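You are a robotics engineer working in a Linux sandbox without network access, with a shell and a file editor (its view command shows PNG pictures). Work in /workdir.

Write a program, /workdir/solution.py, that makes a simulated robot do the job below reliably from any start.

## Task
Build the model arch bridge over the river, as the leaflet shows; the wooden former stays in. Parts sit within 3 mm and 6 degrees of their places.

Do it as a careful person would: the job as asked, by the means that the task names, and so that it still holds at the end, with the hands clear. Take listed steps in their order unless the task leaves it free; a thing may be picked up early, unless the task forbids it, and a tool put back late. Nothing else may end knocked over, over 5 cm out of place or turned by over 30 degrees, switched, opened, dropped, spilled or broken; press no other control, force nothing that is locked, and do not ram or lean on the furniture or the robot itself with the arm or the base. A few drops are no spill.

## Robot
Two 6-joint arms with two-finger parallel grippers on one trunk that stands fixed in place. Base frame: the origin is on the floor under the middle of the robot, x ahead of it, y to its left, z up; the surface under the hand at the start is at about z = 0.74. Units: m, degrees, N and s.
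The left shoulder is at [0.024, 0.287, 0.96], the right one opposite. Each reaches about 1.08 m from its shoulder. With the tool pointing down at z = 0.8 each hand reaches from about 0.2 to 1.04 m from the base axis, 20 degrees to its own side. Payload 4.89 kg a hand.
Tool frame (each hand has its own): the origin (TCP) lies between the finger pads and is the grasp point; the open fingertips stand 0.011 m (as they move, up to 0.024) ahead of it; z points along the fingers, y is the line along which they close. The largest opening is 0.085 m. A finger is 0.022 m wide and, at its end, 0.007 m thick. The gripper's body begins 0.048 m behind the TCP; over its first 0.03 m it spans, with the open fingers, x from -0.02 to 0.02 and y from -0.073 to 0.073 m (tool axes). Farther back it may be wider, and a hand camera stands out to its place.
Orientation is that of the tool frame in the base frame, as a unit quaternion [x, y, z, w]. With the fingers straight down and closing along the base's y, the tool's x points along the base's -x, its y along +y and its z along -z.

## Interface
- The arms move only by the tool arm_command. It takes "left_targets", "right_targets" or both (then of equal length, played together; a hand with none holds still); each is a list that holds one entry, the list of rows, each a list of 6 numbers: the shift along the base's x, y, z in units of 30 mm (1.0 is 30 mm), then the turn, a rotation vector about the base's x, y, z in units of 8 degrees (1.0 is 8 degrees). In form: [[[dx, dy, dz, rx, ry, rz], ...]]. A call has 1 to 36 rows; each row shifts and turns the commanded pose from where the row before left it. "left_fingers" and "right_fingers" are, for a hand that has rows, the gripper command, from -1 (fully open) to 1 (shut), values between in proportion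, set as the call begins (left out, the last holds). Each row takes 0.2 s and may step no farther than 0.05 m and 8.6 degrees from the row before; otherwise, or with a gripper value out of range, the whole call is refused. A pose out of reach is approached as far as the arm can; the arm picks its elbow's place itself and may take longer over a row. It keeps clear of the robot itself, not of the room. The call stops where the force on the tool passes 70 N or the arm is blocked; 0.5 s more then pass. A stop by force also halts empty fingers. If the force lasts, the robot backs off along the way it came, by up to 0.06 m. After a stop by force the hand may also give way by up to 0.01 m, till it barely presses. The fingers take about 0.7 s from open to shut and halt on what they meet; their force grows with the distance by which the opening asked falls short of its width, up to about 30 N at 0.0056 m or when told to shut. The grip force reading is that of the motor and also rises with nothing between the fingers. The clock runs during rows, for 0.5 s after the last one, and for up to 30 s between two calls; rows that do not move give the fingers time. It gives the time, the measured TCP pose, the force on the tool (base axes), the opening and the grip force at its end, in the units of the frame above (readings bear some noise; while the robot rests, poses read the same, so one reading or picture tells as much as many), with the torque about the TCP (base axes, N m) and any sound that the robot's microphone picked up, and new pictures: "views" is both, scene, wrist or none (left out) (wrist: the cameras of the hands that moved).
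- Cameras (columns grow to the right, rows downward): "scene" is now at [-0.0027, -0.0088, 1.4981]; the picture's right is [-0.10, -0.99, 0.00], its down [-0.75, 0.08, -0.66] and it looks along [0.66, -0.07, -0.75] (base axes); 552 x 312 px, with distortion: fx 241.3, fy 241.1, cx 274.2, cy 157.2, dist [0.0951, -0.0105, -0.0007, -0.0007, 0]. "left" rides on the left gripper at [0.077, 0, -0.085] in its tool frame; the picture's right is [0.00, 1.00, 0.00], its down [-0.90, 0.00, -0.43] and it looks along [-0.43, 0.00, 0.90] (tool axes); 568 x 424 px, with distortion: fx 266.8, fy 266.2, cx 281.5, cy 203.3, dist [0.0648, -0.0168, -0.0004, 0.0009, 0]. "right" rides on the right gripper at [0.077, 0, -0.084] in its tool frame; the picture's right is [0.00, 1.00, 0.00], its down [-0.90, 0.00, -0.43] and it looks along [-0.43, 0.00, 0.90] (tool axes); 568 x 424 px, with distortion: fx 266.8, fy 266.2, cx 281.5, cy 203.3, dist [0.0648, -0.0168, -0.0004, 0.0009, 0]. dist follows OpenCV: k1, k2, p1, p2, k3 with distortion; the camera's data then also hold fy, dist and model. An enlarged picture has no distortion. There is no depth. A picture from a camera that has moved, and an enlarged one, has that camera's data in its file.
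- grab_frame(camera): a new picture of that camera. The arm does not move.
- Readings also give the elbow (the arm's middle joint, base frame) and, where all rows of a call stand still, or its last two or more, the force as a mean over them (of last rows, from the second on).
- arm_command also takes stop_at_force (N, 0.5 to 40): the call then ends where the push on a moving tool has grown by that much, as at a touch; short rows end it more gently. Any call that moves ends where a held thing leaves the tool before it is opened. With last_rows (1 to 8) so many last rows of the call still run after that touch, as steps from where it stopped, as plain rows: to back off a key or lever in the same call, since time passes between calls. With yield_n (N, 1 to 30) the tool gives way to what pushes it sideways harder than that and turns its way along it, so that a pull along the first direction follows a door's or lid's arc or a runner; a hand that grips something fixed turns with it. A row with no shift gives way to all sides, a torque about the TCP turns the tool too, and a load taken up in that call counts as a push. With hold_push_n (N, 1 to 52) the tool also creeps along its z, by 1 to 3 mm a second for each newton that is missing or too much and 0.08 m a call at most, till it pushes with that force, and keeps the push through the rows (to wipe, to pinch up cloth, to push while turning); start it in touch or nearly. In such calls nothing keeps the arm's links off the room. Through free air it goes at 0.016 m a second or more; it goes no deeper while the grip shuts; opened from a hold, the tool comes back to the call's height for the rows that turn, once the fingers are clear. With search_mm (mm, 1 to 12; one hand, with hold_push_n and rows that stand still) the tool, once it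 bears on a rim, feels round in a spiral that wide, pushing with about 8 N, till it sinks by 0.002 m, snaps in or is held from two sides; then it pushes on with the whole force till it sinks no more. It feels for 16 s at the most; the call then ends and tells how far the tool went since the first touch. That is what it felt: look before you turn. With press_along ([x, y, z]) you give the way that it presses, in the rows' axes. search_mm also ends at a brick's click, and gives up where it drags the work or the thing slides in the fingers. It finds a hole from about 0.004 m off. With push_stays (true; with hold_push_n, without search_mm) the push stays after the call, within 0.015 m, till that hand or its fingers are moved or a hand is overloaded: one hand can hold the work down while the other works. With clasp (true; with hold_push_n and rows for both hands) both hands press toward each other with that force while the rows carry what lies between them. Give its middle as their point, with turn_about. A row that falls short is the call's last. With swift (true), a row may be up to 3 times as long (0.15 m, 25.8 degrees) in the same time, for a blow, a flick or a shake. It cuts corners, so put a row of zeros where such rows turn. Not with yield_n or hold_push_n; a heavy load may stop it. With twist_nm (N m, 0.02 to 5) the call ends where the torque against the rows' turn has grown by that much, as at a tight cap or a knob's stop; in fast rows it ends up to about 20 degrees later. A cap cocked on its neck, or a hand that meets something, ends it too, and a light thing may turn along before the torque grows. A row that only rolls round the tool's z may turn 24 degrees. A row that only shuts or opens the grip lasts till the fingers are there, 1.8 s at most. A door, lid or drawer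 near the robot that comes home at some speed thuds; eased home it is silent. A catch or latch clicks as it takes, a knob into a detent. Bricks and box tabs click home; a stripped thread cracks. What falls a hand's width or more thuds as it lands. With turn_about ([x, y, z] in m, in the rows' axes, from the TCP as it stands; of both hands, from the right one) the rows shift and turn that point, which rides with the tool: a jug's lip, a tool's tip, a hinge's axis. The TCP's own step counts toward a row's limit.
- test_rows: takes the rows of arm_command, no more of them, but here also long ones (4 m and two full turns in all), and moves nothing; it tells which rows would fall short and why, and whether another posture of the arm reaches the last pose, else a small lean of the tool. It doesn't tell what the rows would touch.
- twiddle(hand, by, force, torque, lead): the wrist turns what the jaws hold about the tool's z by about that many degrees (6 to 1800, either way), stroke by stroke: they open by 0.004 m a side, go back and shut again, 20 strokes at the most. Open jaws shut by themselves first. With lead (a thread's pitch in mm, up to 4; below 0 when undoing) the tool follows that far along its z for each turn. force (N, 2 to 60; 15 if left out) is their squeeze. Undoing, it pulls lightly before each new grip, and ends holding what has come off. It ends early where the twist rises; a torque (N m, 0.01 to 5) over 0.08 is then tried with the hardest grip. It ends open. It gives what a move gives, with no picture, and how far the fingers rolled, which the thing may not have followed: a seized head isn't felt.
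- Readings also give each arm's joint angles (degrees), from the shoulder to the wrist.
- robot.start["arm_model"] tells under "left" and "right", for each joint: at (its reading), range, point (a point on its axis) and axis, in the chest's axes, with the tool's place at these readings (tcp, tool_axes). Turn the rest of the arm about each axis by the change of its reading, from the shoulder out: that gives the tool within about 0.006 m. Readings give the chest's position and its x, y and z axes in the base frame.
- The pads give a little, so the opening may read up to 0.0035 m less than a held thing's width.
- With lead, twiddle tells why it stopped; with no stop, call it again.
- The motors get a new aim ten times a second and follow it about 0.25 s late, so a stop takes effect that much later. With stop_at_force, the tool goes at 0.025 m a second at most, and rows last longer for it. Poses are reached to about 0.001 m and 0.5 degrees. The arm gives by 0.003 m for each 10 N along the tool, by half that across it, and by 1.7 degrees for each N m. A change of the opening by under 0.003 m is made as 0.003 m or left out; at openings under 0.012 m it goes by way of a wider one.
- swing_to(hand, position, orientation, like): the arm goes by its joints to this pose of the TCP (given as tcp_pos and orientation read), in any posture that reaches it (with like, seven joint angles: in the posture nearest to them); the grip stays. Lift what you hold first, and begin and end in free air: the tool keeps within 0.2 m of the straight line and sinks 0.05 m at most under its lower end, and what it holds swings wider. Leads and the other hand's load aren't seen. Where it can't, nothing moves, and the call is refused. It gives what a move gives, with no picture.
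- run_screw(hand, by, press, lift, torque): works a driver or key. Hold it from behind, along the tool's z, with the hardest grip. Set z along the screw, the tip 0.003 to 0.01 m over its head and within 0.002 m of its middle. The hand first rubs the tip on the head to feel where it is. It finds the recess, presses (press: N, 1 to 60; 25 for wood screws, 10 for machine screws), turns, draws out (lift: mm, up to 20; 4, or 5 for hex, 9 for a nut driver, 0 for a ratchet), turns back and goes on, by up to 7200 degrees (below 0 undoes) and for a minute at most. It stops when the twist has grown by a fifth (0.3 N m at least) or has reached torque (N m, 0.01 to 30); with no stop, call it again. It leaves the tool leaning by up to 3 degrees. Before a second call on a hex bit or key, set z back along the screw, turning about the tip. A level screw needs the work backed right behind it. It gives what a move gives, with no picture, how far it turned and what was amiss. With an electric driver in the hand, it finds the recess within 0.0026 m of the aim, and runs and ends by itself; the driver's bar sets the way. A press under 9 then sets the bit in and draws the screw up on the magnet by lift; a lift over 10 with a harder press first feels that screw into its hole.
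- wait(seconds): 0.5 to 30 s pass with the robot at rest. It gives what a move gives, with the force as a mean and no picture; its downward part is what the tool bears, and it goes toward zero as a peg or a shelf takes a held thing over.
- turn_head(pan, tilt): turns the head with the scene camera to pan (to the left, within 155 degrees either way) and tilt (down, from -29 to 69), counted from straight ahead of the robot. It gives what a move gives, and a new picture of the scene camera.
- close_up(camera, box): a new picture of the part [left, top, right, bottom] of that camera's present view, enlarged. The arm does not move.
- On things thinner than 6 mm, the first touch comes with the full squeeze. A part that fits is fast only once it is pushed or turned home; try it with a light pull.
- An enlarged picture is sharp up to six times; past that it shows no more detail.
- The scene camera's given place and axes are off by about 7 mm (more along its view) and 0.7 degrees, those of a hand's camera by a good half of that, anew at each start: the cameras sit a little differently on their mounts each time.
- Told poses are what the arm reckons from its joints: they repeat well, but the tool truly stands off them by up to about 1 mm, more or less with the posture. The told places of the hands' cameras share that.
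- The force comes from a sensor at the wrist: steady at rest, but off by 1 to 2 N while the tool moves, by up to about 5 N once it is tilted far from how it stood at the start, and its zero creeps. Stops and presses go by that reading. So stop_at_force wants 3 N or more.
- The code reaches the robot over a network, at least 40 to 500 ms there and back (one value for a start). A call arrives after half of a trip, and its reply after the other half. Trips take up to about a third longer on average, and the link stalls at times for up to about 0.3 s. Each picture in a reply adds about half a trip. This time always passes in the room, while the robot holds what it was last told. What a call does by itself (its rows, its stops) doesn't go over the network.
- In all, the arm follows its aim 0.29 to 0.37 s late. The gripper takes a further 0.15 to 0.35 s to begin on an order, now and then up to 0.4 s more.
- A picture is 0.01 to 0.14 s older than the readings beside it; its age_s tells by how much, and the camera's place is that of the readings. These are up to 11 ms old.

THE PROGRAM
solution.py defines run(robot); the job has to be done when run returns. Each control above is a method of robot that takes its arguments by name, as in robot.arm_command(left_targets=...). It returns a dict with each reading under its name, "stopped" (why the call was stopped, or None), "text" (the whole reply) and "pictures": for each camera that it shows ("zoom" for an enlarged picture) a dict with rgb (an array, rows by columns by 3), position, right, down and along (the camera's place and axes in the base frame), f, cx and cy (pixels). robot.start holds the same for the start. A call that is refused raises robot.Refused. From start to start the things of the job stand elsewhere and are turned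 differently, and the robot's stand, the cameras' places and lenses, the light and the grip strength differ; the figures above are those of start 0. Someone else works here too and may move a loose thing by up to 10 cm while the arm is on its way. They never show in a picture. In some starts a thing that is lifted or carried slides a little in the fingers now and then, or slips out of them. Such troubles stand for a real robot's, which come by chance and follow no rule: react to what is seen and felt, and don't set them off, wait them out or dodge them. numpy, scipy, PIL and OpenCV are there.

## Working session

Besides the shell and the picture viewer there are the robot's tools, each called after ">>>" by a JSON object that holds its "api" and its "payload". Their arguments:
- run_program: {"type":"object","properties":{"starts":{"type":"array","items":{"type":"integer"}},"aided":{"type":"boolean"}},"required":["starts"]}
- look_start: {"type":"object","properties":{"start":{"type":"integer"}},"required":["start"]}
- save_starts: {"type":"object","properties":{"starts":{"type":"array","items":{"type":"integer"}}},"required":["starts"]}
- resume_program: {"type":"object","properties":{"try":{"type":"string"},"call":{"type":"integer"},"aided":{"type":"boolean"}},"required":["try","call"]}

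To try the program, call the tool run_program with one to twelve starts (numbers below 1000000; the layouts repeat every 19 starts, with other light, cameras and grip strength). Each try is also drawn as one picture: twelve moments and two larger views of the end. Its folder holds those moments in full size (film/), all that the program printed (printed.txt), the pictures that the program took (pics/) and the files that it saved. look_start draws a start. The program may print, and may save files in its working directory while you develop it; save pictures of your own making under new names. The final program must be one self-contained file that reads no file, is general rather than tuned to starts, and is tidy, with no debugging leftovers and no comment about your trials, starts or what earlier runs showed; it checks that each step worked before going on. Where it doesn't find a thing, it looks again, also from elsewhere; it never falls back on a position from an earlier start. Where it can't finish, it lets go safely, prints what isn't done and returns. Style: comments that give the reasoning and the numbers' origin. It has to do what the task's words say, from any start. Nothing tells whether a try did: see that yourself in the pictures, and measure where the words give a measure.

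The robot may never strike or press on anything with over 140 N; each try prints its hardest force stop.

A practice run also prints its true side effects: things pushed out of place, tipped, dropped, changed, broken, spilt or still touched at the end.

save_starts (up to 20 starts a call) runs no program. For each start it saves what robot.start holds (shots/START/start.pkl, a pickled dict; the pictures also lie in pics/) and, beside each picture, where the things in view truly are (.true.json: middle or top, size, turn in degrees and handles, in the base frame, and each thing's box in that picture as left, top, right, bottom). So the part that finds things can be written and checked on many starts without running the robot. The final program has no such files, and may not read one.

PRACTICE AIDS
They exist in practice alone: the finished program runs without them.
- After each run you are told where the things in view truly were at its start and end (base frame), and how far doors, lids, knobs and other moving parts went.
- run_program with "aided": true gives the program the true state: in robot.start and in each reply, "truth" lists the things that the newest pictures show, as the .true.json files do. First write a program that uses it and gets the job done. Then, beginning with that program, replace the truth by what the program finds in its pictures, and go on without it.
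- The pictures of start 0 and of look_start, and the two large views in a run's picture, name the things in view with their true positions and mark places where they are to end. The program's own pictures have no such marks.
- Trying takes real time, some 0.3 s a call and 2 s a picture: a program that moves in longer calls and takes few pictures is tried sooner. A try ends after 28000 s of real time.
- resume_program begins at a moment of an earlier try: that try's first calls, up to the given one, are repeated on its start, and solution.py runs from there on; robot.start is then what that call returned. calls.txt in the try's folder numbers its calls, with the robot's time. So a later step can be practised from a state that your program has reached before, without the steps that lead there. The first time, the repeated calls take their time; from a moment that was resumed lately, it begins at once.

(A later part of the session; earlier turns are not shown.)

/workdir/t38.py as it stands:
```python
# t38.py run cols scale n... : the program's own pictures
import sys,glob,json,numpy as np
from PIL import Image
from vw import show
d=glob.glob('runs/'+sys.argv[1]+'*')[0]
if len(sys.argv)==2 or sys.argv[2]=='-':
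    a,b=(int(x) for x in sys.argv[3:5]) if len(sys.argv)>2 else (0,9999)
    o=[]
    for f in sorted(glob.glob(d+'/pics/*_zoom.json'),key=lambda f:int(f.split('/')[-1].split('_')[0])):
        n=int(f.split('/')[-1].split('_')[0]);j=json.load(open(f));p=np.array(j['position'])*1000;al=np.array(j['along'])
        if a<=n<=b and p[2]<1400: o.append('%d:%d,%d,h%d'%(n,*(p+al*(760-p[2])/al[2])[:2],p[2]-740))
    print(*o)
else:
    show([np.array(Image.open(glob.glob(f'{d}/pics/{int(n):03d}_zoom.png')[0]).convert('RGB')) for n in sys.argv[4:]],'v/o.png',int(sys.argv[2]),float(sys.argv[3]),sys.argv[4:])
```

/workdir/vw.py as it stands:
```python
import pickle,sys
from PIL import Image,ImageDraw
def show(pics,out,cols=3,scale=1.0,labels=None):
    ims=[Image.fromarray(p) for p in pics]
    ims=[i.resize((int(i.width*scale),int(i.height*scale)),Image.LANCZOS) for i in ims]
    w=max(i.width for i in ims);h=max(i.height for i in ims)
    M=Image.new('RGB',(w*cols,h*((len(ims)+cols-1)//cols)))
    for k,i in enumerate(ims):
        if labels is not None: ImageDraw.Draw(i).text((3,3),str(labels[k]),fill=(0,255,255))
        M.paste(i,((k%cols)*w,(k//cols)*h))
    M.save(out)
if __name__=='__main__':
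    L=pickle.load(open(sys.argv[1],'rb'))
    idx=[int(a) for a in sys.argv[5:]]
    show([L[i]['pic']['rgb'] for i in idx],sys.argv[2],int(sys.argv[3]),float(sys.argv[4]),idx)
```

View /workdir/v/o.png

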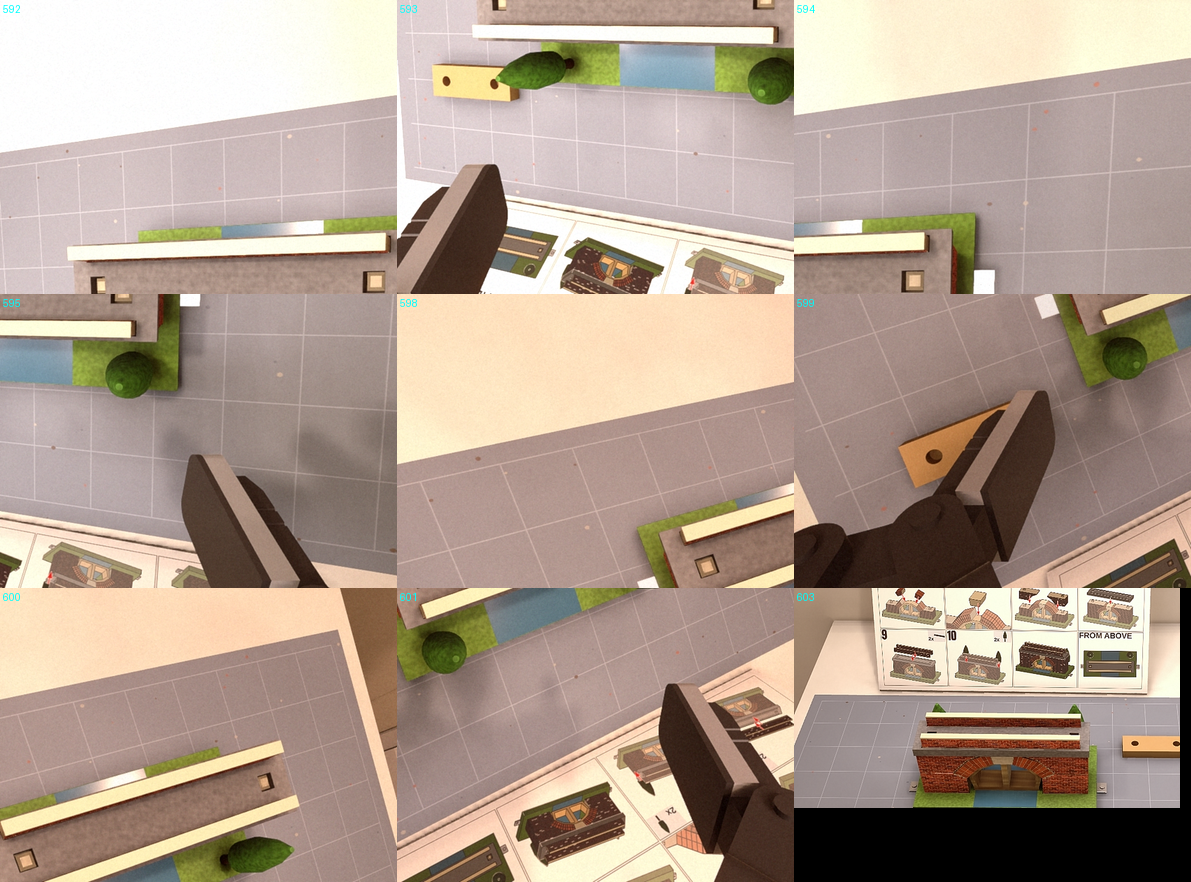

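View /workdir/runs/029_start76/film.png

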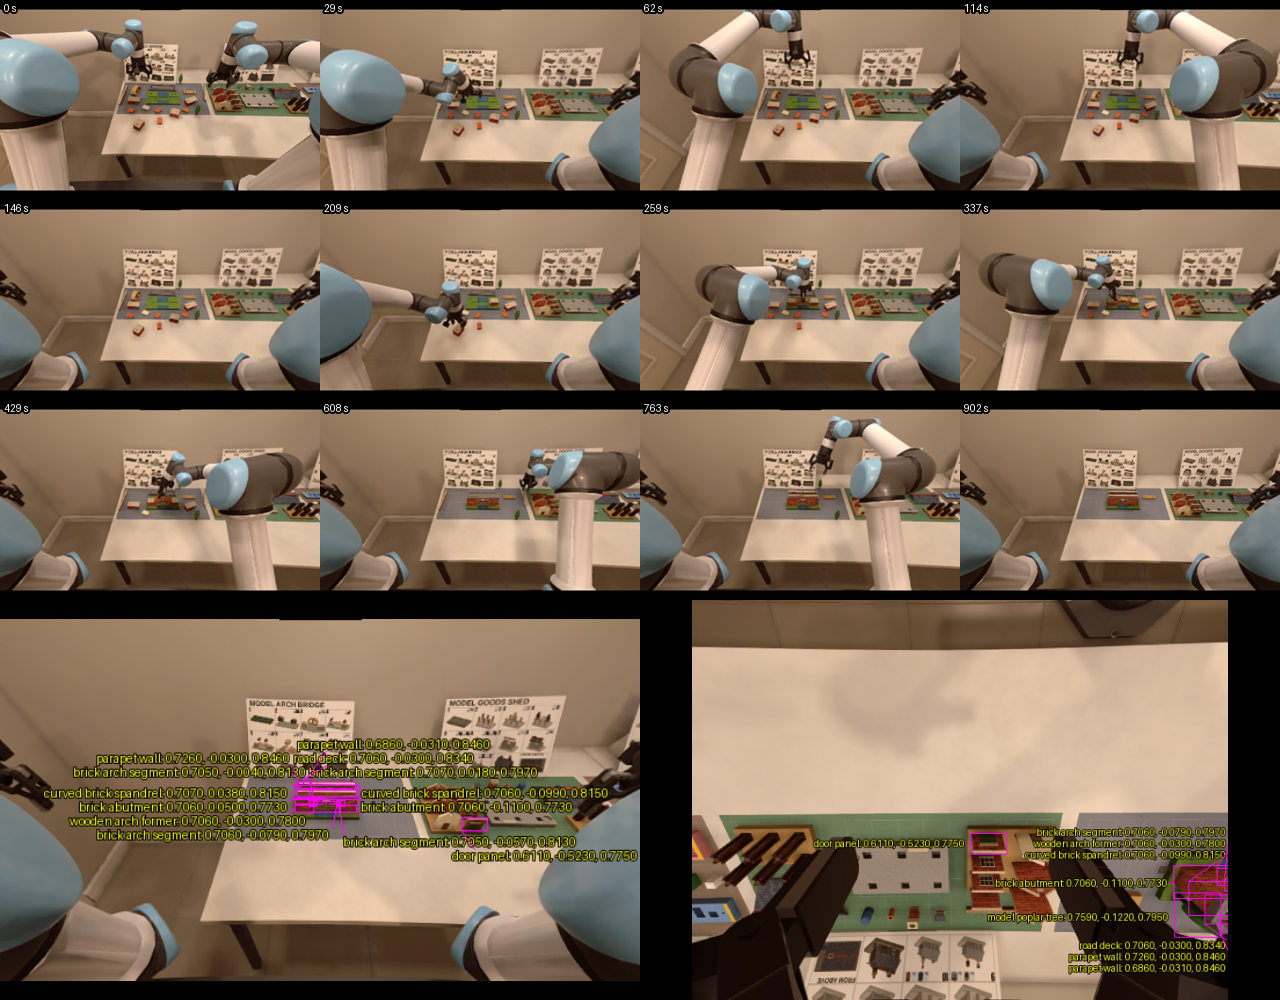

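```bash
cd /workdir && python3 t38.py 029_start76 - 280 999; cat src/p6_job.py
```

```text
282:685,-86,h238 290:686,-98,h260 296:731,270,h151 301:725,-58,h237 310:725,-72,h260 313:553,-264,h221 324:609,-259,h358 325:609,-259,h358 326:609,-259,h358 327:609,-259,h358 330:609,-247,h358 331:609,-247,h358 332:609,-247,h358 333:609,-247,h358 341:755,-37,h359 342:755,-36,h359 343:755,-36,h359 344:755,-37,h359 347:754,-25,h360 348:754,-25,h360 349:754,-25,h360 350:754,-25,h360 355:871,-168,h223 361:760,62,h181 369:748,61,h204 372:564,-232,h222 378:759,-121,h182 386:747,-121,h205 392:756,-36,h359 393:756,-36,h359 394:756,-36,h359 395:756,-36,h359 398:754,-24,h360 399:754,-24,h360 400:754,-24,h360 401:754,-24,h360


# ------------------------------------------------------------ the workplace

def in_seat(seen, due, slack=0.0):
    """Whether a part lies in its seat, with a margin to the task's 3 mm and 6 degrees.

    A part on a pocket's rim, or a tree that leans in its hole, has a corner over
    4.5 mm off. The wedges have no pockets and can be off by any amount.
    """
    return (apart(seen, due) < 3.2 + slack and seen.pose[2, 2] > 0
            and (seen.shape not in WEDGES or norm(seen.middle - due.middle) < 2.4))


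def box_round(things, margin):
    corners = np.vstack([thing.corners for thing in things])
    return (corners[:, None] + margin * np.vstack([np.eye(3), -np.eye(3)])).reshape(-1, 3)


class Workplace:
    """What stands where, and how the robot gets about and finds that out."""

    def __init__(self, robot):
        self.head = Head(robot, "scene")
        self.hands = {1: Hand(robot, "left", 1), -1: Hand(robot, "right", -1)}
        self.base = None
        self.fixtures, self.loose, self.built = [], [], []
        self.mistaken = []  # things that turned out not to be where they were seen
        self.setbacks = 0  # troubles since the last part was seated

    @property
    def table(self):
        return self.base.pose[2, 3] if self.base else TABLE

    def things(self, but=None):
        return [thing for thing in self.fixtures + self.loose + self.built if thing is not but]

    def missing(self):
        counts = {shape: number - sum(thing.shape is shape for thing in self.loose + self.built)
                  for shape, number in KIT.items()}
        return {shape: number for shape, number in counts.items() if number > 0}

    def travel(self, hand, target, opening=None, rise=(0, 0)):
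        """Take a hand to a pose. The other one is parked first, unless it holds something."""
        other, things = self.hands[-hand.side], self.things()
        if other.held:
            things += [other.load, Thing(gripper(other.opening).shape, other.tool)]
        elif target is not hand.home:
            self.park(other)
        widest = max(hand.opening, opening or 0)
        # An empty hand keeps over the trees, in case one stands elsewhere by now.
        way = way_between(hand.side, hand.aim, target, widest, things, self.table,
                          hand.held, rise, floor=0 if hand.held else self.table + 145)
        came_from, hand.came_from = hand.came_from, None
        if way is None and (hand.held or came_from is None):
            raise Trouble(f"no free way for the {hand.name} hand")
        if way is None:  # from a tight spot, it goes back the way it came
            hand.move(came_from, tolerance=8)
            return self.travel(hand, target, opening, rise)
        if widest > hand.opening + 5 and room_at(hand.side, hand.aim, widest, cloud_of(things)) < 8:
            hand.move(way[0], tolerance=8)  # clear of things before the fingers spread
        hand.move(*way, tolerance=8, **({} if opening is None else hand.fingers(opening)))
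        hand.came_from = way[-2]

    def park(self, *hands):
        for hand in hands or self.hands.values():
            if not hand.parked:
                self.travel(hand, hand.home)

    def view_from(self, hand, target, distance, heading, leans, aside=0.0):
        """Bring a hand's camera over a target, at the first lean that the arm can reach."""
        outward, points = unit((target - (60, 420 * hand.side, 0)) * (1, 1, 0)), cloud_of(self.things())
        for lean, swing in itertools.product(leans, (0, 20, -20, 40, -40)):
            sight = unit(outward * np.tan(np.radians(lean)) + Y * aside - Z)
            tool = hand.viewpoint(target, distance, sight, heading + swing)
            if (room_at(hand.side, tool, 85, points) > 25 and gripper(85).lowest(tool) > self.table + 125
                    and Posture(hand.side, tool).stretch < STRETCH - 8):
                self.travel(hand, tool, 85)
                return True
        return False

    def find_base(self):
        self.park()
        for pan, tilt in ((0, 46), (25, 46), (-25, 46), (0, 60)):
            self.head.face(pan, tilt)
            frame = turn(Z * pan) @ shift(z=TABLE)
            places = grid(frame, (450, 1000), (-350, 350))
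            view = self.head.look(places, 0.45)
            self.head.grey = grey_in(view, grid(frame, (600, 900), (-250, 250)))
            found = search([Finder(view, self.head.grey, places.mean(0))], {BASE: 1}, places, [])
            note("base", view, found)  #dev
            if found:
                self.base = fitted([view], found[0], [], ON_TABLE, reaches=(8, 5, 3, 2, 1))
                return
        raise Trouble("the base is nowhere in view")

    def calibrate(self):
        """Find each hand camera's mount and the base's pose from views all round the base."""
        # Until the leaflet has been found, the hands assume that it stands right behind the mat.
        self.fixtures = [self.base, Thing(LEAFLET, self.base.pose @ shift(y=-170))]
        places, shots = grid(self.base.pose, (-40, 40), (-40, 40)), []
        for hand in self.hands.values():
            for heading, distance, leans in ((-90, 250, (0, 15, 30)), (0, 270, (45, 35)), (90, 250, (0, 15, 30)),
                                             (180, 270, (0, 15, 30)), (0, 420, (10, 20, 30))):
                if self.view_from(hand, self.base.middle, distance, heading * hand.side, leans):
                    view = hand.look(box_round([self.base], 35))
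                    hand.grey = grey_in(view, grid(self.base.pose, (-170, 170), (-120, 100)))
                    guesses = Finder(view, hand.grey, self.base.middle).candidates(BASE, np.eye(4), places, 3)
                    seen = max((fitted([view], guess, [], (6, 6, 6, 1, 1, 3), reaches=(8, 5, 3, 2, 1))
                                for guess in guesses), key=lambda thing: thing.score)
                    note("calibrate", view, [seen], seen.score)  #dev
                    if seen.score > 0.6:
                        shots.append((hand, view, view.camera, seen.middle))
            if sum(shot[0] is hand for shot in shots) < 3:
                raise Trouble(f"the {hand.name} hand doesn't see the base from enough sides")
        start = shift(*(np.mean([shot[3] for shot in shots], axis=0) - self.base.middle) * (1, 1, 0)) @ self.base.pose

        def arrange(values):
            base = Thing(BASE, start @ shift(*values[12:15]) @ turn(Z * values[15]))
            mounts = {1: nudge(values[:6]), -1: nudge(values[6:12])}
            return [(view, shift(*hand.side * values[16:]) @ told @ mounts[hand.side], base)
                    for hand, view, told, _ in shots]

        # Two mounts, the base, and half of what the arms differ by. The spreads
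        # of mounts and arms are the robot's own figures.
        values, support = fit(arrange, [3, 3, 5, 0.5, 0.5, 0.5] * 2 + [5, 5, 1, 1] + [0.5] * 3,
                              reaches=(8, 6, 4, 2.5, 1.5, 1, 0.7))
        note("mounts", values, support, arrange(values)[0][2].middle, difference(np.eye(4), arrange(values)[0][2].pose)[5])  #dev
        if support < 0.6:
            raise Trouble("the hands' views of the base don't agree")
        for hand, mount in ((self.hands[1], values[:6]), (self.hands[-1], values[6:12])):
            hand.mount, hand.offset = nudge(mount), hand.side * values[16:]
            hand.aim = shift(*hand.offset) @ hand.aim
        seen, self.base.pose = self.base.middle, arrange(values)[0][2].pose
        # At the base's distance the head's 0.7 degrees count twice as much as its 7 mm, so it is
        # turned to agree with the hands. Each later look at the base refines that.
        sights = unit(apply(inv(self.head.told()), np.array([seen, self.base.middle])))
        self.head.mount = turn(np.degrees(np.cross(*sights)))

    def align(self, view, spread):
        """Correct a view's camera on the base. Returns the change."""
        camera = view.camera
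        return nudge(fit(lambda values: [(view, camera @ nudge(values), self.base)], spread, self.built)[0])

    def hand_finder(self, side, about, heading=0, aside=0.0, size=250):
        """A list with a finder for a hand's picture of the table round a point, empty if out of reach."""
        hand, about = self.hands[side], np.r_[about[:2], self.table]
        if not self.view_from(hand, about, 180 + size, heading, (0, 10, 20, 30, 40), aside):
            return []
        view = hand.look(grid(pose(about), (-size, size), (-size, size), size), 280 / size)
        self.align(view, [0.7] * 3 + [0.1] * 3)
        return [Finder(view, hand.grey, about)]

    def head_finder(self, points, detail):
        """A list with a finder for the head's picture of the points."""
        self.park()
        view = self.head.look(np.vstack([points, box_round([self.base], 20)]), detail)
        self.head.mount = self.head.mount @ self.align(view, [4, 4, 6, 0.4, 0.4, 0.4])
        return [Finder(view, self.head.grey, self.base.middle)]

    def whole_finder(self):
        return self.head_finder(apply(self.base.pose, block((-520, 380), (-270, 340), (0, 110))), 0.8)

    def survey(self):
        """Find the fixtures and the parts, which all stand upright at first."""
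        frame = self.base.pose
        finders = [finder for side in (-1, 1) for finder in self.hand_finder(side, apply(frame, (170 * side, 20, 0)))]
        finders += self.whole_finder()
        self.fixtures = [self.base]
        self.fixtures += search(finders[-1:], {LEAFLET: 1}, grid(frame, (-200, 200), (-280, -120)), self.fixtures)
        self.fixtures += search(finders[-1:], {RACK: 1, STAND: 1}, grid(frame, (-520, 380), (-150, 150)), self.fixtures)
        self.loose = search(finders, KIT, grid(frame, *WORKPLACE), self.fixtures)
        for finder in finders:  #dev
            note("survey", finder.view, self.things())  #dev
        self.find_missing(CONVINCING)

    def outlooks(self):
        """Finders with their places: the head's, then the hands' from behind, beside and before the base."""
        whole = self.whole_finder()
        yield whole, grid(self.base.pose, *WORKPLACE)
        for (x, y, heading), side in itertools.product(((100, -120, -90), (260, 0, 90), (130, 220, 0)), (1, -1)):
            about = apply(self.base.pose, (x * side, y, 0))
            yield self.hand_finder(side, about, heading * side) + whole, grid(pose(about), (-220, 220), (-220, 220))

    def close_outlook(self, site, size):
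        """Finders for the table round a site, and its places. Views from either side see past the bridge."""
        site = np.r_[site[:2], self.table]
        side, square = 1 if site[1] > 0 else -1, grid(pose(site), (-size, size), (-size, size))
        finders = self.hand_finder(side, site, 0, -0.35 * side, size)
        finders += self.hand_finder(-side, site, 0, 0.35 * side, size)
        finders += self.head_finder(np.vstack([square, square + 110 * Z]), 1.1)
        for finder in finders:  #dev
            note("stock", finder.view, self.things(), "grey", finder.grey, "site", site, len(self.fixtures), len(self.loose))  #dev
        return finders, square

    def sightings(self, finders, places):
        """What the finders take for missing parts, which may lie in any way; less so where that has misled."""
        found = search(finders, self.missing(), places, self.things(), fallen=True)
        note("missing", finders[0].view, found, [rest_of(thing) for thing in found])  #dev
        for thing in found:
            if thing.score < CERTAIN:
                thing.score -= 0.04 * sum(other.shape is thing.shape and norm(other.middle - thing.middle) < 35
                                          for other in self.mistaken)
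        return found

    def find_missing(self, least, *at_hand):
        """Look for missing parts, in the outlooks at hand and then all over."""
        doubtful, sites = [], []
        for outlook in itertools.chain(at_hand, self.outlooks()) if self.missing() else ():
            for thing in self.sightings(*outlook):
                (self.loose if thing.score >= CERTAIN else doubtful).append(thing)
            if not self.missing():
                return
        # Since nothing better has turned up, the best of the weak likenesses get a closer look.
        for thing in sorted(doubtful, key=lambda thing: -thing.score):
            if thing.shape in self.missing() and all(norm(thing.middle - site) > 70 for site in sites):
                sites.append(thing.middle)
        found = [thing for site in sites[:3] for thing in self.sightings(*self.close_outlook(site, 130))]
        for thing in sorted(found, key=lambda thing: -thing.score):
            if thing.score > least and thing.shape in self.missing() and has_room(thing, self.things()):
                self.loose.append(thing)
                note("doubtful", thing.shape.name, thing.score, thing.middle)  #dev

    def on_model(self, thing):
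        return over_base(apply(inv(self.base.pose), thing.cloud), -3).any()

    def recheck(self, finders, thing):
        """Forget a part that the pictures don't show; a built one that has left its seat is loose again."""
        others, views, built = self.things(thing), [finder.view for finder in finders], thing in self.built
        covered = any(overlap(Thing(thing.shape, shift(z=height) @ thing.pose), other)
                      for other in others for height in (10, 20))
        if not built:
            seen = thing if covered else nearby(views, thing, others)
        elif not covered:
            seen = refound(views, thing, others)
        elif thing.shape in WEDGES:
            seen = slid_out(finders, thing, others)
        else:
            return  # it is caught between a pocket or peg and what lies on it
        (score, shown), unmoved = (verdict(finders, refitted(finders, each, others), others) for each in (seen, thing))
        if unmoved[0] > score + 0.1:  # the edges alone have led the fit astray
            seen, (score, shown) = thing, unmoved
        note("recheck", thing.shape.name, built, score, shown, seen.score, apart(seen, thing), norm(seen.middle - thing.middle), covered)  #dev
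        # Where little of a part shows, it scores down to 0.4 and can't be measured.
        gone = shown > (0.15 if built else 0.7) and score < (0.3 if covered or shown < 1.5 else LIKELY)
        # The parts under a built one add up to 1 mm to its offset.
< truncated lines 248-426 >
...he arm's shadow the colours fade, so a close fit of the edges may make up for them.
        if seen.score < max(0.6, 1.1 - score):
            raise self.not_there(thing, f"the {thing.shape.name} isn't where it was thought to be")
        upright_tree = not thing.shape.alike and not rest_of(thing)
        thing.pose = shift(*seen.middle - thing.middle) @ thing.pose if upright_tree else seen.pose

    def pick(self, hand, thing, grasp, opening):
        lift, before = lift_over(thing, grasp), Thing(thing.shape, thing.pose)
        self.travel(hand, raised(grasp.tool, lift), opening)
        self.confirm(hand, thing)
        if apart(before, thing) > 5:
            raise Trouble(f"the {thing.shape.name} lies a little elsewhere")
        tool = thing.pose @ inv(before.pose) @ grasp.tool
        hand.move(raised(tool, lift))
        if hand.feel(tool, 4, 12):
            hand.move(raised(tool, lift))
            raise Trouble(f"the fingers met something on the way down to the {thing.shape.name}", thing.middle)
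        if not hand.grip(thing.shape, grasp, tool):
            hand.open_to(opening)
            hand.move(raised(tool, lift))
            raise self.not_there(thing, f"the fingers didn't shut on the {thing.shape.name}'s width")
        self.loose.remove(thing)

    def two_views(self, hand, shown, guides):
        """Views of things by a hand and by the head, and how the guides lie off their places in them."""
        near = hand.look(box_round(shown, 30))
        far = self.head.look(box_round(shown, 45), screens=hand.screens)
        frame, far_camera = pose(shown[-1].middle), far.camera

        def offset(values):
            return frame @ shift(*values[:3]) @ turn(Z * values[3]) @ inv(frame)

        def arrange(values):
            cameras = (near, near.camera), (far, offset(values) @ far_camera @ shift(*values[4:]))
            return [(view, camera, Thing(thing.shape, offset(values) @ thing.pose))
                    for view, camera in cameras for thing in guides]

        rest = [thing for thing in self.things() if thing not in guides] + shown[:1]
        values, _ = fit(arrange, [1.2, 1.2, 0.6, 0.3, 1, 1, 1], rest, reaches=(3, 2, 1.5, 1, 0.7))
        note("guides", values, _)  #dev
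        return [near, far], offset(values)

    def measure_grip(self, hand, goal, guides):
        """Measure how the held thing sits. Returns the goal, corrected on its guides in the same pictures."""
        tool, load = hand.tool, hand.load
        views, offset = self.two_views(hand, [load, Thing(load.shape, goal)], guides)
        # The pads let a thing slide along them and turn about their axis, a round one about
        # any. Its weight does most of that, so the leaps spread downward.
        stiff = 0.4 if load.shape.alike else 1.5
        down = unit(-tool[2, :3] * (1, 0, 1))
        leaps = np.array([np.r_[sunk * down + across * np.cross(Y, down), turned * Y] for sunk, across, turned
                          in itertools.product((0, 5, 10), (0, -5, 5), (0, -5, 5, -10, 10))])
        seen = load
        # Where the two cameras disagree, the hand's counts alone, though it is less sure of the distance.
        for used, far, doubt in ((views, 1, 0), (views, 2, 0), (views[:1], 1, 0.12)):
            if seen.score < 0.8:
                other = best_fit(used, load, self.things(), (2, 0.8, 2, stiff, 3, stiff), tool, far * leaps)
                other.score -= doubt
                seen = max(seen, other, key=lambda thing: thing.score)
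        if guides:  # over its seat, the head sees the side of a deck or a parapet well
            seen = right_way_up([Finder(views[1], self.head.grey, seen.middle)], seen, self.things())
        note("over", views[0], [seen] + [Thing(t.shape, offset @ t.pose) for t in guides], difference(hand.held.pose, inv(tool) @ seen.pose), seen.score)  #dev
        note("overhead", views[1], [seen] + [Thing(t.shape, offset @ t.pose) for t in guides])  #dev
        hand.held = Thing(load.shape, inv(tool) @ (seen if seen.score > GOOD_FIT else load).pose, seen.score)
        return offset @ goal

    def lower(self, hand, put, beyond):
        """Lower the held thing until it bears. Returns how far it stays above its place."""
        hand.move(shift(z=HOVER - 8) @ put, stop_at_force=12)
        free = hand.force  #dev
        hand.feel(shift(z=-beyond) @ put, 0.7, 10)
        note("seat", difference(put, hand.tool), hand.force - free)  #dev
        return hand.tool[2, 3] - put[2, 3]

    def let_go(self, hand, opening):
        hand.play([shift(z=1.0) @ hand.aim])  # takes most of the push off, so that nothing springs away
        hand.open_to(hand.width + 4)  # the pads still keep a tree from tipping while it settles
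        hand.open_to(opening)
        hand.move(raised(hand.aim, HOVER + 25))

    def seat(self, hand, move):
        """Put the held part home in its seat, and check it there."""
        shape, place = hand.held.shape, move.put @ move.grasp.grip
        # A parapet goes where the deck's grooves are, the rest by the base and what stands on it.
        guides = [thing for thing in [self.base] + self.built if thing.shape is DECK or shape is not PARAPET]
        points = cloud_of(self.things(), place[:3, 3])
        # The pockets take a part from 1.4 mm off; their rims stand 3.5 mm or more over the seats.
        for sidestep in ((0, 0), (0, 0), (1.5, 0), (-1.5, 0), (0, 1.5), (0, -1.5)):
            put = shift(*sidestep) @ self.measure_grip(hand, place, guides) @ inv(hand.held.pose)
            room = min(room_at(hand.side, shift(z=height) @ put, move.release, points) for height in (0, HOVER))
            if hand.held.score < GOOD_FIT or room < 0.5:
                raise Trouble(f"the {shape.name} can't be seated as it sits in the fingers")
            if self.lower(hand, put, 2.5) < 2:
                break
            hand.move(shift(z=HOVER) @ put)
        else:
            raise Trouble(f"the {shape.name} doesn't go home", place[:3, 3])
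        self.let_go(hand, move.release)
        thing = Thing(shape, move.goal)
        views, offset = self.two_views(hand, [thing], guides)
        due = Thing(shape, offset @ thing.pose)
        seen = refound(views, due, self.things())
        note("placed", views[0], [seen], seen.score, apart(seen, due), seen.middle - due.middle, difference(due.pose, seen.pose)[3:])  #dev
        note("placedhead", views[1], [seen])  #dev
        self.built.append(thing)
        if seen.score < 0.65 or not in_seat(seen, due):
            raise Trouble(f"the {shape.name} doesn't look right in its seat", thing.middle)
        self.setbacks = 0

    def set_down(self, hand, move):
        """Put the held thing on the table, and check it there."""
        shape, place = hand.held.shape, move.put @ move.grasp.grip
        self.measure_grip(hand, place, [])
        self.lower(hand, place @ inv(hand.held.pose), 3)
        self.let_go(hand, move.release)
        thing = settled(Thing(shape, place), self.table)
        self.loose.append(thing)
        self.confirm(hand, thing)

    def carry(self, move):
        hand, seats = self.hands[move.side], [seat for _, seats in self.steps for seat in seats]
        note("move", move.thing.shape.name, hand.name, move.thing.middle, rest_of(move.thing), move.cost, "to", move.goal[:3, 3], move.grasp.tool is not None and move.grasp.tool[:3, 2], move.put[:3, 2], move.opening, move.release)  #dev
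        if not hand.held:
            self.pick(hand, move.thing, move.grasp, move.opening)
            if self.on_model(move.thing):
                self.sites.append(self.base.middle)  # it may have hidden some damage
        self.travel(hand, shift(z=HOVER) @ move.put @ move.grasp.grip @ inv(hand.held.pose), rise=(25, 3))
        (self.seat if any(move.goal is seat for seat in seats) else self.set_down)(hand, move)

    def unload(self, hand, seats=()):
        """Bring what a hand holds to one of the seats if it can be done, or else to the table."""
        options = [Grasp(None, hand.held.pose, hand.width)], [(0, hand.side)]
        move = (self.to_seat([hand.load], seats, self.things(), options)
                or self.to_table(hand.load, np.inf, self.things(), options))
        if move:
            return self.carry(move)
        # It sits too oddly in the fingers for any of its rests, so it is lowered as it is and left to settle.
        spots = self.free_spots(hand.load, self.things())
        _, spot = spots[self.setbacks % len(spots)]
        self.travel(hand, shift(*(spot - hand.load.middle) * (1, 1, 0)) @ hand.aim)
        self.sites.append(spot)
        self.put_down_here(hand)

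    def put_down_here(self, hand):
        """Lower the held thing onto whatever is under it."""
        hand.feel(shift(z=self.table - 2 - hand.load.corners[:, 2].min()) @ hand.aim, 3, 5)
        self.let_go(hand, hand.width + 9)

    def hand_over(self, thing, side, give, opening, place, take):
        """Pass a thing from hand to hand, which turns it about an axis that no single grasp can."""
        giver, taker, shape = self.hands[side], self.hands[-side], thing.shape
        note("handover", shape.name, giver.name, thing.middle, place[:3, 3], give.grip[:3, 3], take.grip[:3, 3])  #dev
        self.pick(giver, thing, give, opening)
        self.travel(giver, place @ inv(giver.held.pose), rise=(25, 0))
        self.measure_grip(giver, place, [])
        self.travel(taker, giver.load.pose @ inv(take.grip) @ shift(z=-80), take.width + 20)
        taker.move(taker.aim @ shift(z=40))
        giver.play([giver.aim])
        view = taker.look(box_round([giver.load], 20))
        view.screens += giver.screens
        seen = fitted([view], giver.load, [], (2, 2, 2, 2, 2, 2))
        note("taking", view, [seen], seen.score, difference(giver.load.pose, seen.pose))  #dev
        tool = seen.pose @ inv(take.grip)
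        taker.move(tool @ shift(z=-40))
        if taker.feel(tool, 4, 10) or not taker.grip(shape, take, tool):
            taker.open_to(take.width + 20)
            taker.move(tool @ shift(z=-80))
            raise Trouble(f"the {taker.name} hand couldn't take the {shape.name} over")
        giver.open_to(give.width + 20)
        giver.move(giver.aim @ shift(z=-80))
        self.park(giver)
        needed, seats = self.open_steps()[0]
        self.unload(taker, seats if needed is shape else ())

    def drag(self, thing, side, tool, slide, place):
        """Slide a thing over the table with the rubber of the shut fingertips."""
        hand, before = self.hands[side], Thing(thing.shape, thing.pose)
        note("drag", thing.shape.name, hand.name, tool[:3, 3], tool[:3, 2], slide)  #dev
        self.travel(hand, shift(z=30) @ tool, 0)
        self.confirm(hand, thing)
        if apart(before, thing) > 5:
            raise Trouble(f"the {thing.shape.name} lies a little elsewhere")
        hand.move(shift(z=8) @ tool)
        free = hand.force
        hand.feel(shift(z=-2) @ tool, 0.7, 8)  # the arm gives 0.3 mm for each N
        note("press", hand.force - free, difference(tool, hand.tool))  #dev
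        if (hand.force - free)[2] < 1.5:
            hand.move(shift(z=30) @ tool)
            raise self.not_there(thing, f"the fingertips felt no {thing.shape.name}")
        hand.feel(shift(*slide) @ hand.aim, 4, 20)
        note("dragged", hand.force - free, difference(tool, hand.tool))  #dev
        hand.move(shift(z=30) @ hand.aim)
        thing.pose = place
        self.confirm(hand, thing)

    # -- the whole

    def next_part(self):
        shape, seats = self.open_steps()[0]
        if not any(thing.shape is shape for thing in self.loose):
            self.find_missing(LIKELY)
        if not any(thing.shape is shape for thing in self.loose):
            raise Trouble(f"no {shape.name} is to be seen", self.base.middle)
        for thing, seat in itertools.product(self.loose, seats):
            if thing.shape is shape and in_seat(thing, Thing(shape, seat)):  # it has fallen into place
                self.loose.remove(thing)
                self.built.append(Thing(shape, seat))
                return
        # If a part has been knocked out, those of the later steps come off again. The trees stand clear.
        number = next(k for k, (_, step) in enumerate(self.steps) if any(seat is seats[0] for seat in step))
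        later = [seat for _, step in self.steps[number + 1:-1] for seat in step]
        for thing in self.built[:]:
            if any(thing.pose is seat for seat in later):
                self.built.remove(thing)
                self.loose.append(Thing(thing.shape, thing.pose.copy()))
        action = next(filter(None, self.choices(shape, seats)), None)
        if not action:
            # They may have been seen wrongly, so they are looked for anew.
            self.loose = [thing for thing in self.loose if thing.shape is not shape]
            raise Trouble(f"no {shape.name} can be brought to its seat", self.base.middle)
        action()

    def advance(self):
        """Do the next thing that is due."""
        holders = [hand for hand in self.hands.values() if hand.held]
        if self.preparations:
            self.preparations[0]()
            del self.preparations[0]
        elif holders:
            self.unload(holders[0])
        elif self.sites:
            self.take_stock(self.sites[0])
            del self.sites[0]
        else:
            self.next_part()
            if not self.open_steps():
                self.sites.append(self.base.middle)

    def attempt(self, action, *arguments):
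        try:
            action(*arguments)
        except Trouble as trouble:
            print(f"Setback: {trouble}.")
            note("TROUBLE", trouble)  #dev
            self.setbacks += 1
            if trouble.site is not None and not self.preparations:
                self.sites.append(trouble.site)
        except (ValueError, cv2.error) as error:  # a picture with nothing to fit mustn't end the job
            print(f"Setback: a picture couldn't be read ({error}).")
            import traceback; note("CRASH", traceback.format_exc())  #dev
            self.setbacks += 1

    def build(self):
        # The 15 parts take about 20 rounds; the rest is for setbacks.
        for _ in range(100):
            if self.setbacks > 10 or not (self.preparations or self.sites or self.open_steps()):
                break
            self.attempt(self.advance)
        for hand in self.hands.values():
            for ending in (self.unload, self.put_down_here):
                if hand.held:
                    self.attempt(ending, hand)
            self.attempt(self.park, hand)
        if self.preparations:
            print("Not done: the whole bridge.")
        for shape, seats in self.open_steps():
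            print(f"Not done: {len(seats)} x {shape.name}.")
        note("end", len(self.built), __import__("resource").getrusage(0).ru_maxrss // 1024)  #dev


def run(robot):
    Builder(robot).build()
```

```bash
cd /workdir && python3 t38.py 029_start76 3 0.7 313 324 325 326 327 372; sed -n '285,300p' runs/029_start76/calls.txt | cut -c1-200; ls runs/029_start76/pics | sed -n '/^31[0-9]/p;/^32[0-4]/p'; cat src/p5*.py | sed -n '/def grip/,/def open_to/p' | head -60; grep -n "def grip" -A32 src/p[345]*.py | head -120
```

```text
285 723.7 s close_up
286 729.2 s arm_command
287 737.6 s arm_command
288 737.8 s close_up
289 738.1 s close_up
290 738.3 s close_up
291 738.6 s close_up
292 746.5 s arm_command
293 746.7 s close_up
294 747.1 s close_up
295 747.4 s close_up
296 747.7 s close_up
297 763.1 s arm_command
298 763.3 s close_up
299 763.6 s close_up
300 763.9 s close_up
310_zoom.json
310_zoom.png
311_zoom.json
311_zoom.png
313_zoom.json
313_zoom.png
324_zoom.json
324_zoom.png
    def grip(self, shape, grasp, tool):
        """Shut on a thing for which the hand should be at `tool`. False if the width is wrong."""
        # A hard squeeze would shoot a crown far away if it slips; 2 mm still give over 20 N.
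        asked = grasp.width - 2 if bulges(shape, grasp.width) else 0
        self.open_to(asked)
        self.empty = max(asked + 0.7, grasp.width - 4)
        note("shut", self.opening, grasp.width, self.force, difference(tool, self.tool))  #dev
        if self.empty < self.opening < grasp.width + 4:
            # The pads centre the thing between them; along them it keeps the arm's miss.
            miss = (inv(self.tool) @ tool)[:3, 3] * (1, 0, 1)
            self.held, self.width = Thing(shape, shift(*miss) @ grasp.grip), self.opening
        return self.held is not None

    def viewpoint(self, target, distance, sight, heading):
        """The tool pose whose camera sees a target along `sight`, with the fingers toward `heading`."""
        ahead = turn(Z * heading)[:3, 0]
        right = unit(np.cross(sight, ahead)) * -1
        # 6 degrees above the picture's middle, the target stays clear of the fingers.
        camera = pose(target - distance * sight, np.c_[right, np.cross(sight, right), sight]) @ turn(X * -6)
        return camera @ inv(LENS)
src/p4_plan.py:121:def gripper(opening):
src/p4_plan.py-122-    return _gripper(round(opening))
src/p4_plan.py-123-
src/p4_plan.py-124-
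src/p4_plan.py-125-def cloud_of(things, near=None):
src/p4_plan.py-126-    """The things' surface points, if need be only those within the arm's sweep of a point."""
src/p4_plan.py-127-    points = np.vstack([thing.cloud for thing in things] + [np.empty((0, 3))])
src/p4_plan.py-128-    if near is not None:
src/p4_plan.py-129-        points = points[(norm(points - near, axis=1) < 190) | (points[:, 2] > TABLE + 60)]
src/p4_plan.py-130-    return points
src/p4_plan.py-131-
src/p4_plan.py-132-
src/p4_plan.py-133-def room_at(side, tool, opening, points):
src/p4_plan.py-134-    """The least distance of hand and arm from the points, or -1 where the arm can't get."""
src/p4_plan.py-135-    posture = Posture(side, tool)
src/p4_plan.py-136-    return min(gripper(opening).room(tool, points), posture.room(points)) if posture.possible else -1
src/p4_plan.py-137-
src/p4_plan.py-138-
src/p4_plan.py-139-# ------------------------------------------------------------------ grasps
src/p4_plan.py-140-
src/p4_plan.py-141-HOVER = 22  # over its seat a part is then 12 mm clear of the longest peg and the deepest hole
src/p4_plan.py-142-TILTS = (-54, -45, -34, -24, -17, -12, -8, -4, 0, 4, 8, 12, 17, 24, 34, 45, 54)
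src/p4_plan.py-143-
src/p4_plan.py-144-
src/p4_plan.py-145-@dataclass(eq=False)
src/p4_plan.py-146-class Grasp:
src/p4_plan.py-147-    tool: np.ndarray  # where the fingers shut; None for a thing that is held already
src/p4_plan.py-148-    grip: np.ndarray  # the thing's pose in the tool's frame, once the pads have squared it
src/p4_plan.py-149-    width: float
src/p4_plan.py-150-    cost: float = 0.0
src/p4_plan.py-151-
src/p4_plan.py-152-
src/p4_plan.py-153-@dataclass(order=True)
--
src/p5_robot.py:161:    def grip(self, shape, grasp, tool):
src/p5_robot.py-162-        """Shut on a thing for which the hand should be at `tool`. False if the width is wrong."""
src/p5_robot.py-163-        # A hard squeeze would shoot a crown far away if it slips; 2 mm still give over 20 N.
src/p5_robot.py-164-        asked = grasp.width - 2 if bulges(shape, grasp.width) else 0
src/p5_robot.py-165-        self.open_to(asked)
src/p5_robot.py-166-        self.empty = max(asked + 0.7, grasp.width - 4)
src/p5_robot.py-167-        note("shut", self.opening, grasp.width, self.force, difference(tool, self.tool))  #dev
src/p5_robot.py-168-        if self.empty < self.opening < grasp.width + 4:
src/p5_robot.py-169-            # The pads centre the thing between them; along them it keeps the arm's miss.
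src/p5_robot.py-170-            miss = (inv(self.tool) @ tool)[:3, 3] * (1, 0, 1)
src/p5_robot.py-171-            self.held, self.width = Thing(shape, shift(*miss) @ grasp.grip), self.opening
src/p5_robot.py-172-        return self.held is not None
src/p5_robot.py-173-
src/p5_robot.py-174-    def viewpoint(self, target, distance, sight, heading):
src/p5_robot.py-175-        """The tool pose whose camera sees a target along `sight`, with the fingers toward `heading`."""
src/p5_robot.py-176-        ahead = turn(Z * heading)[:3, 0]
src/p5_robot.py-177-        right = unit(np.cross(sight, ahead)) * -1
src/p5_robot.py-178-        # 6 degrees above the picture's middle, the target stays clear of the fingers.
src/p5_robot.py-179-        camera = pose(target - distance * sight, np.c_[right, np.cross(sight, right), sight]) @ turn(X * -6)
src/p5_robot.py-180-        return camera @ inv(LENS)
```

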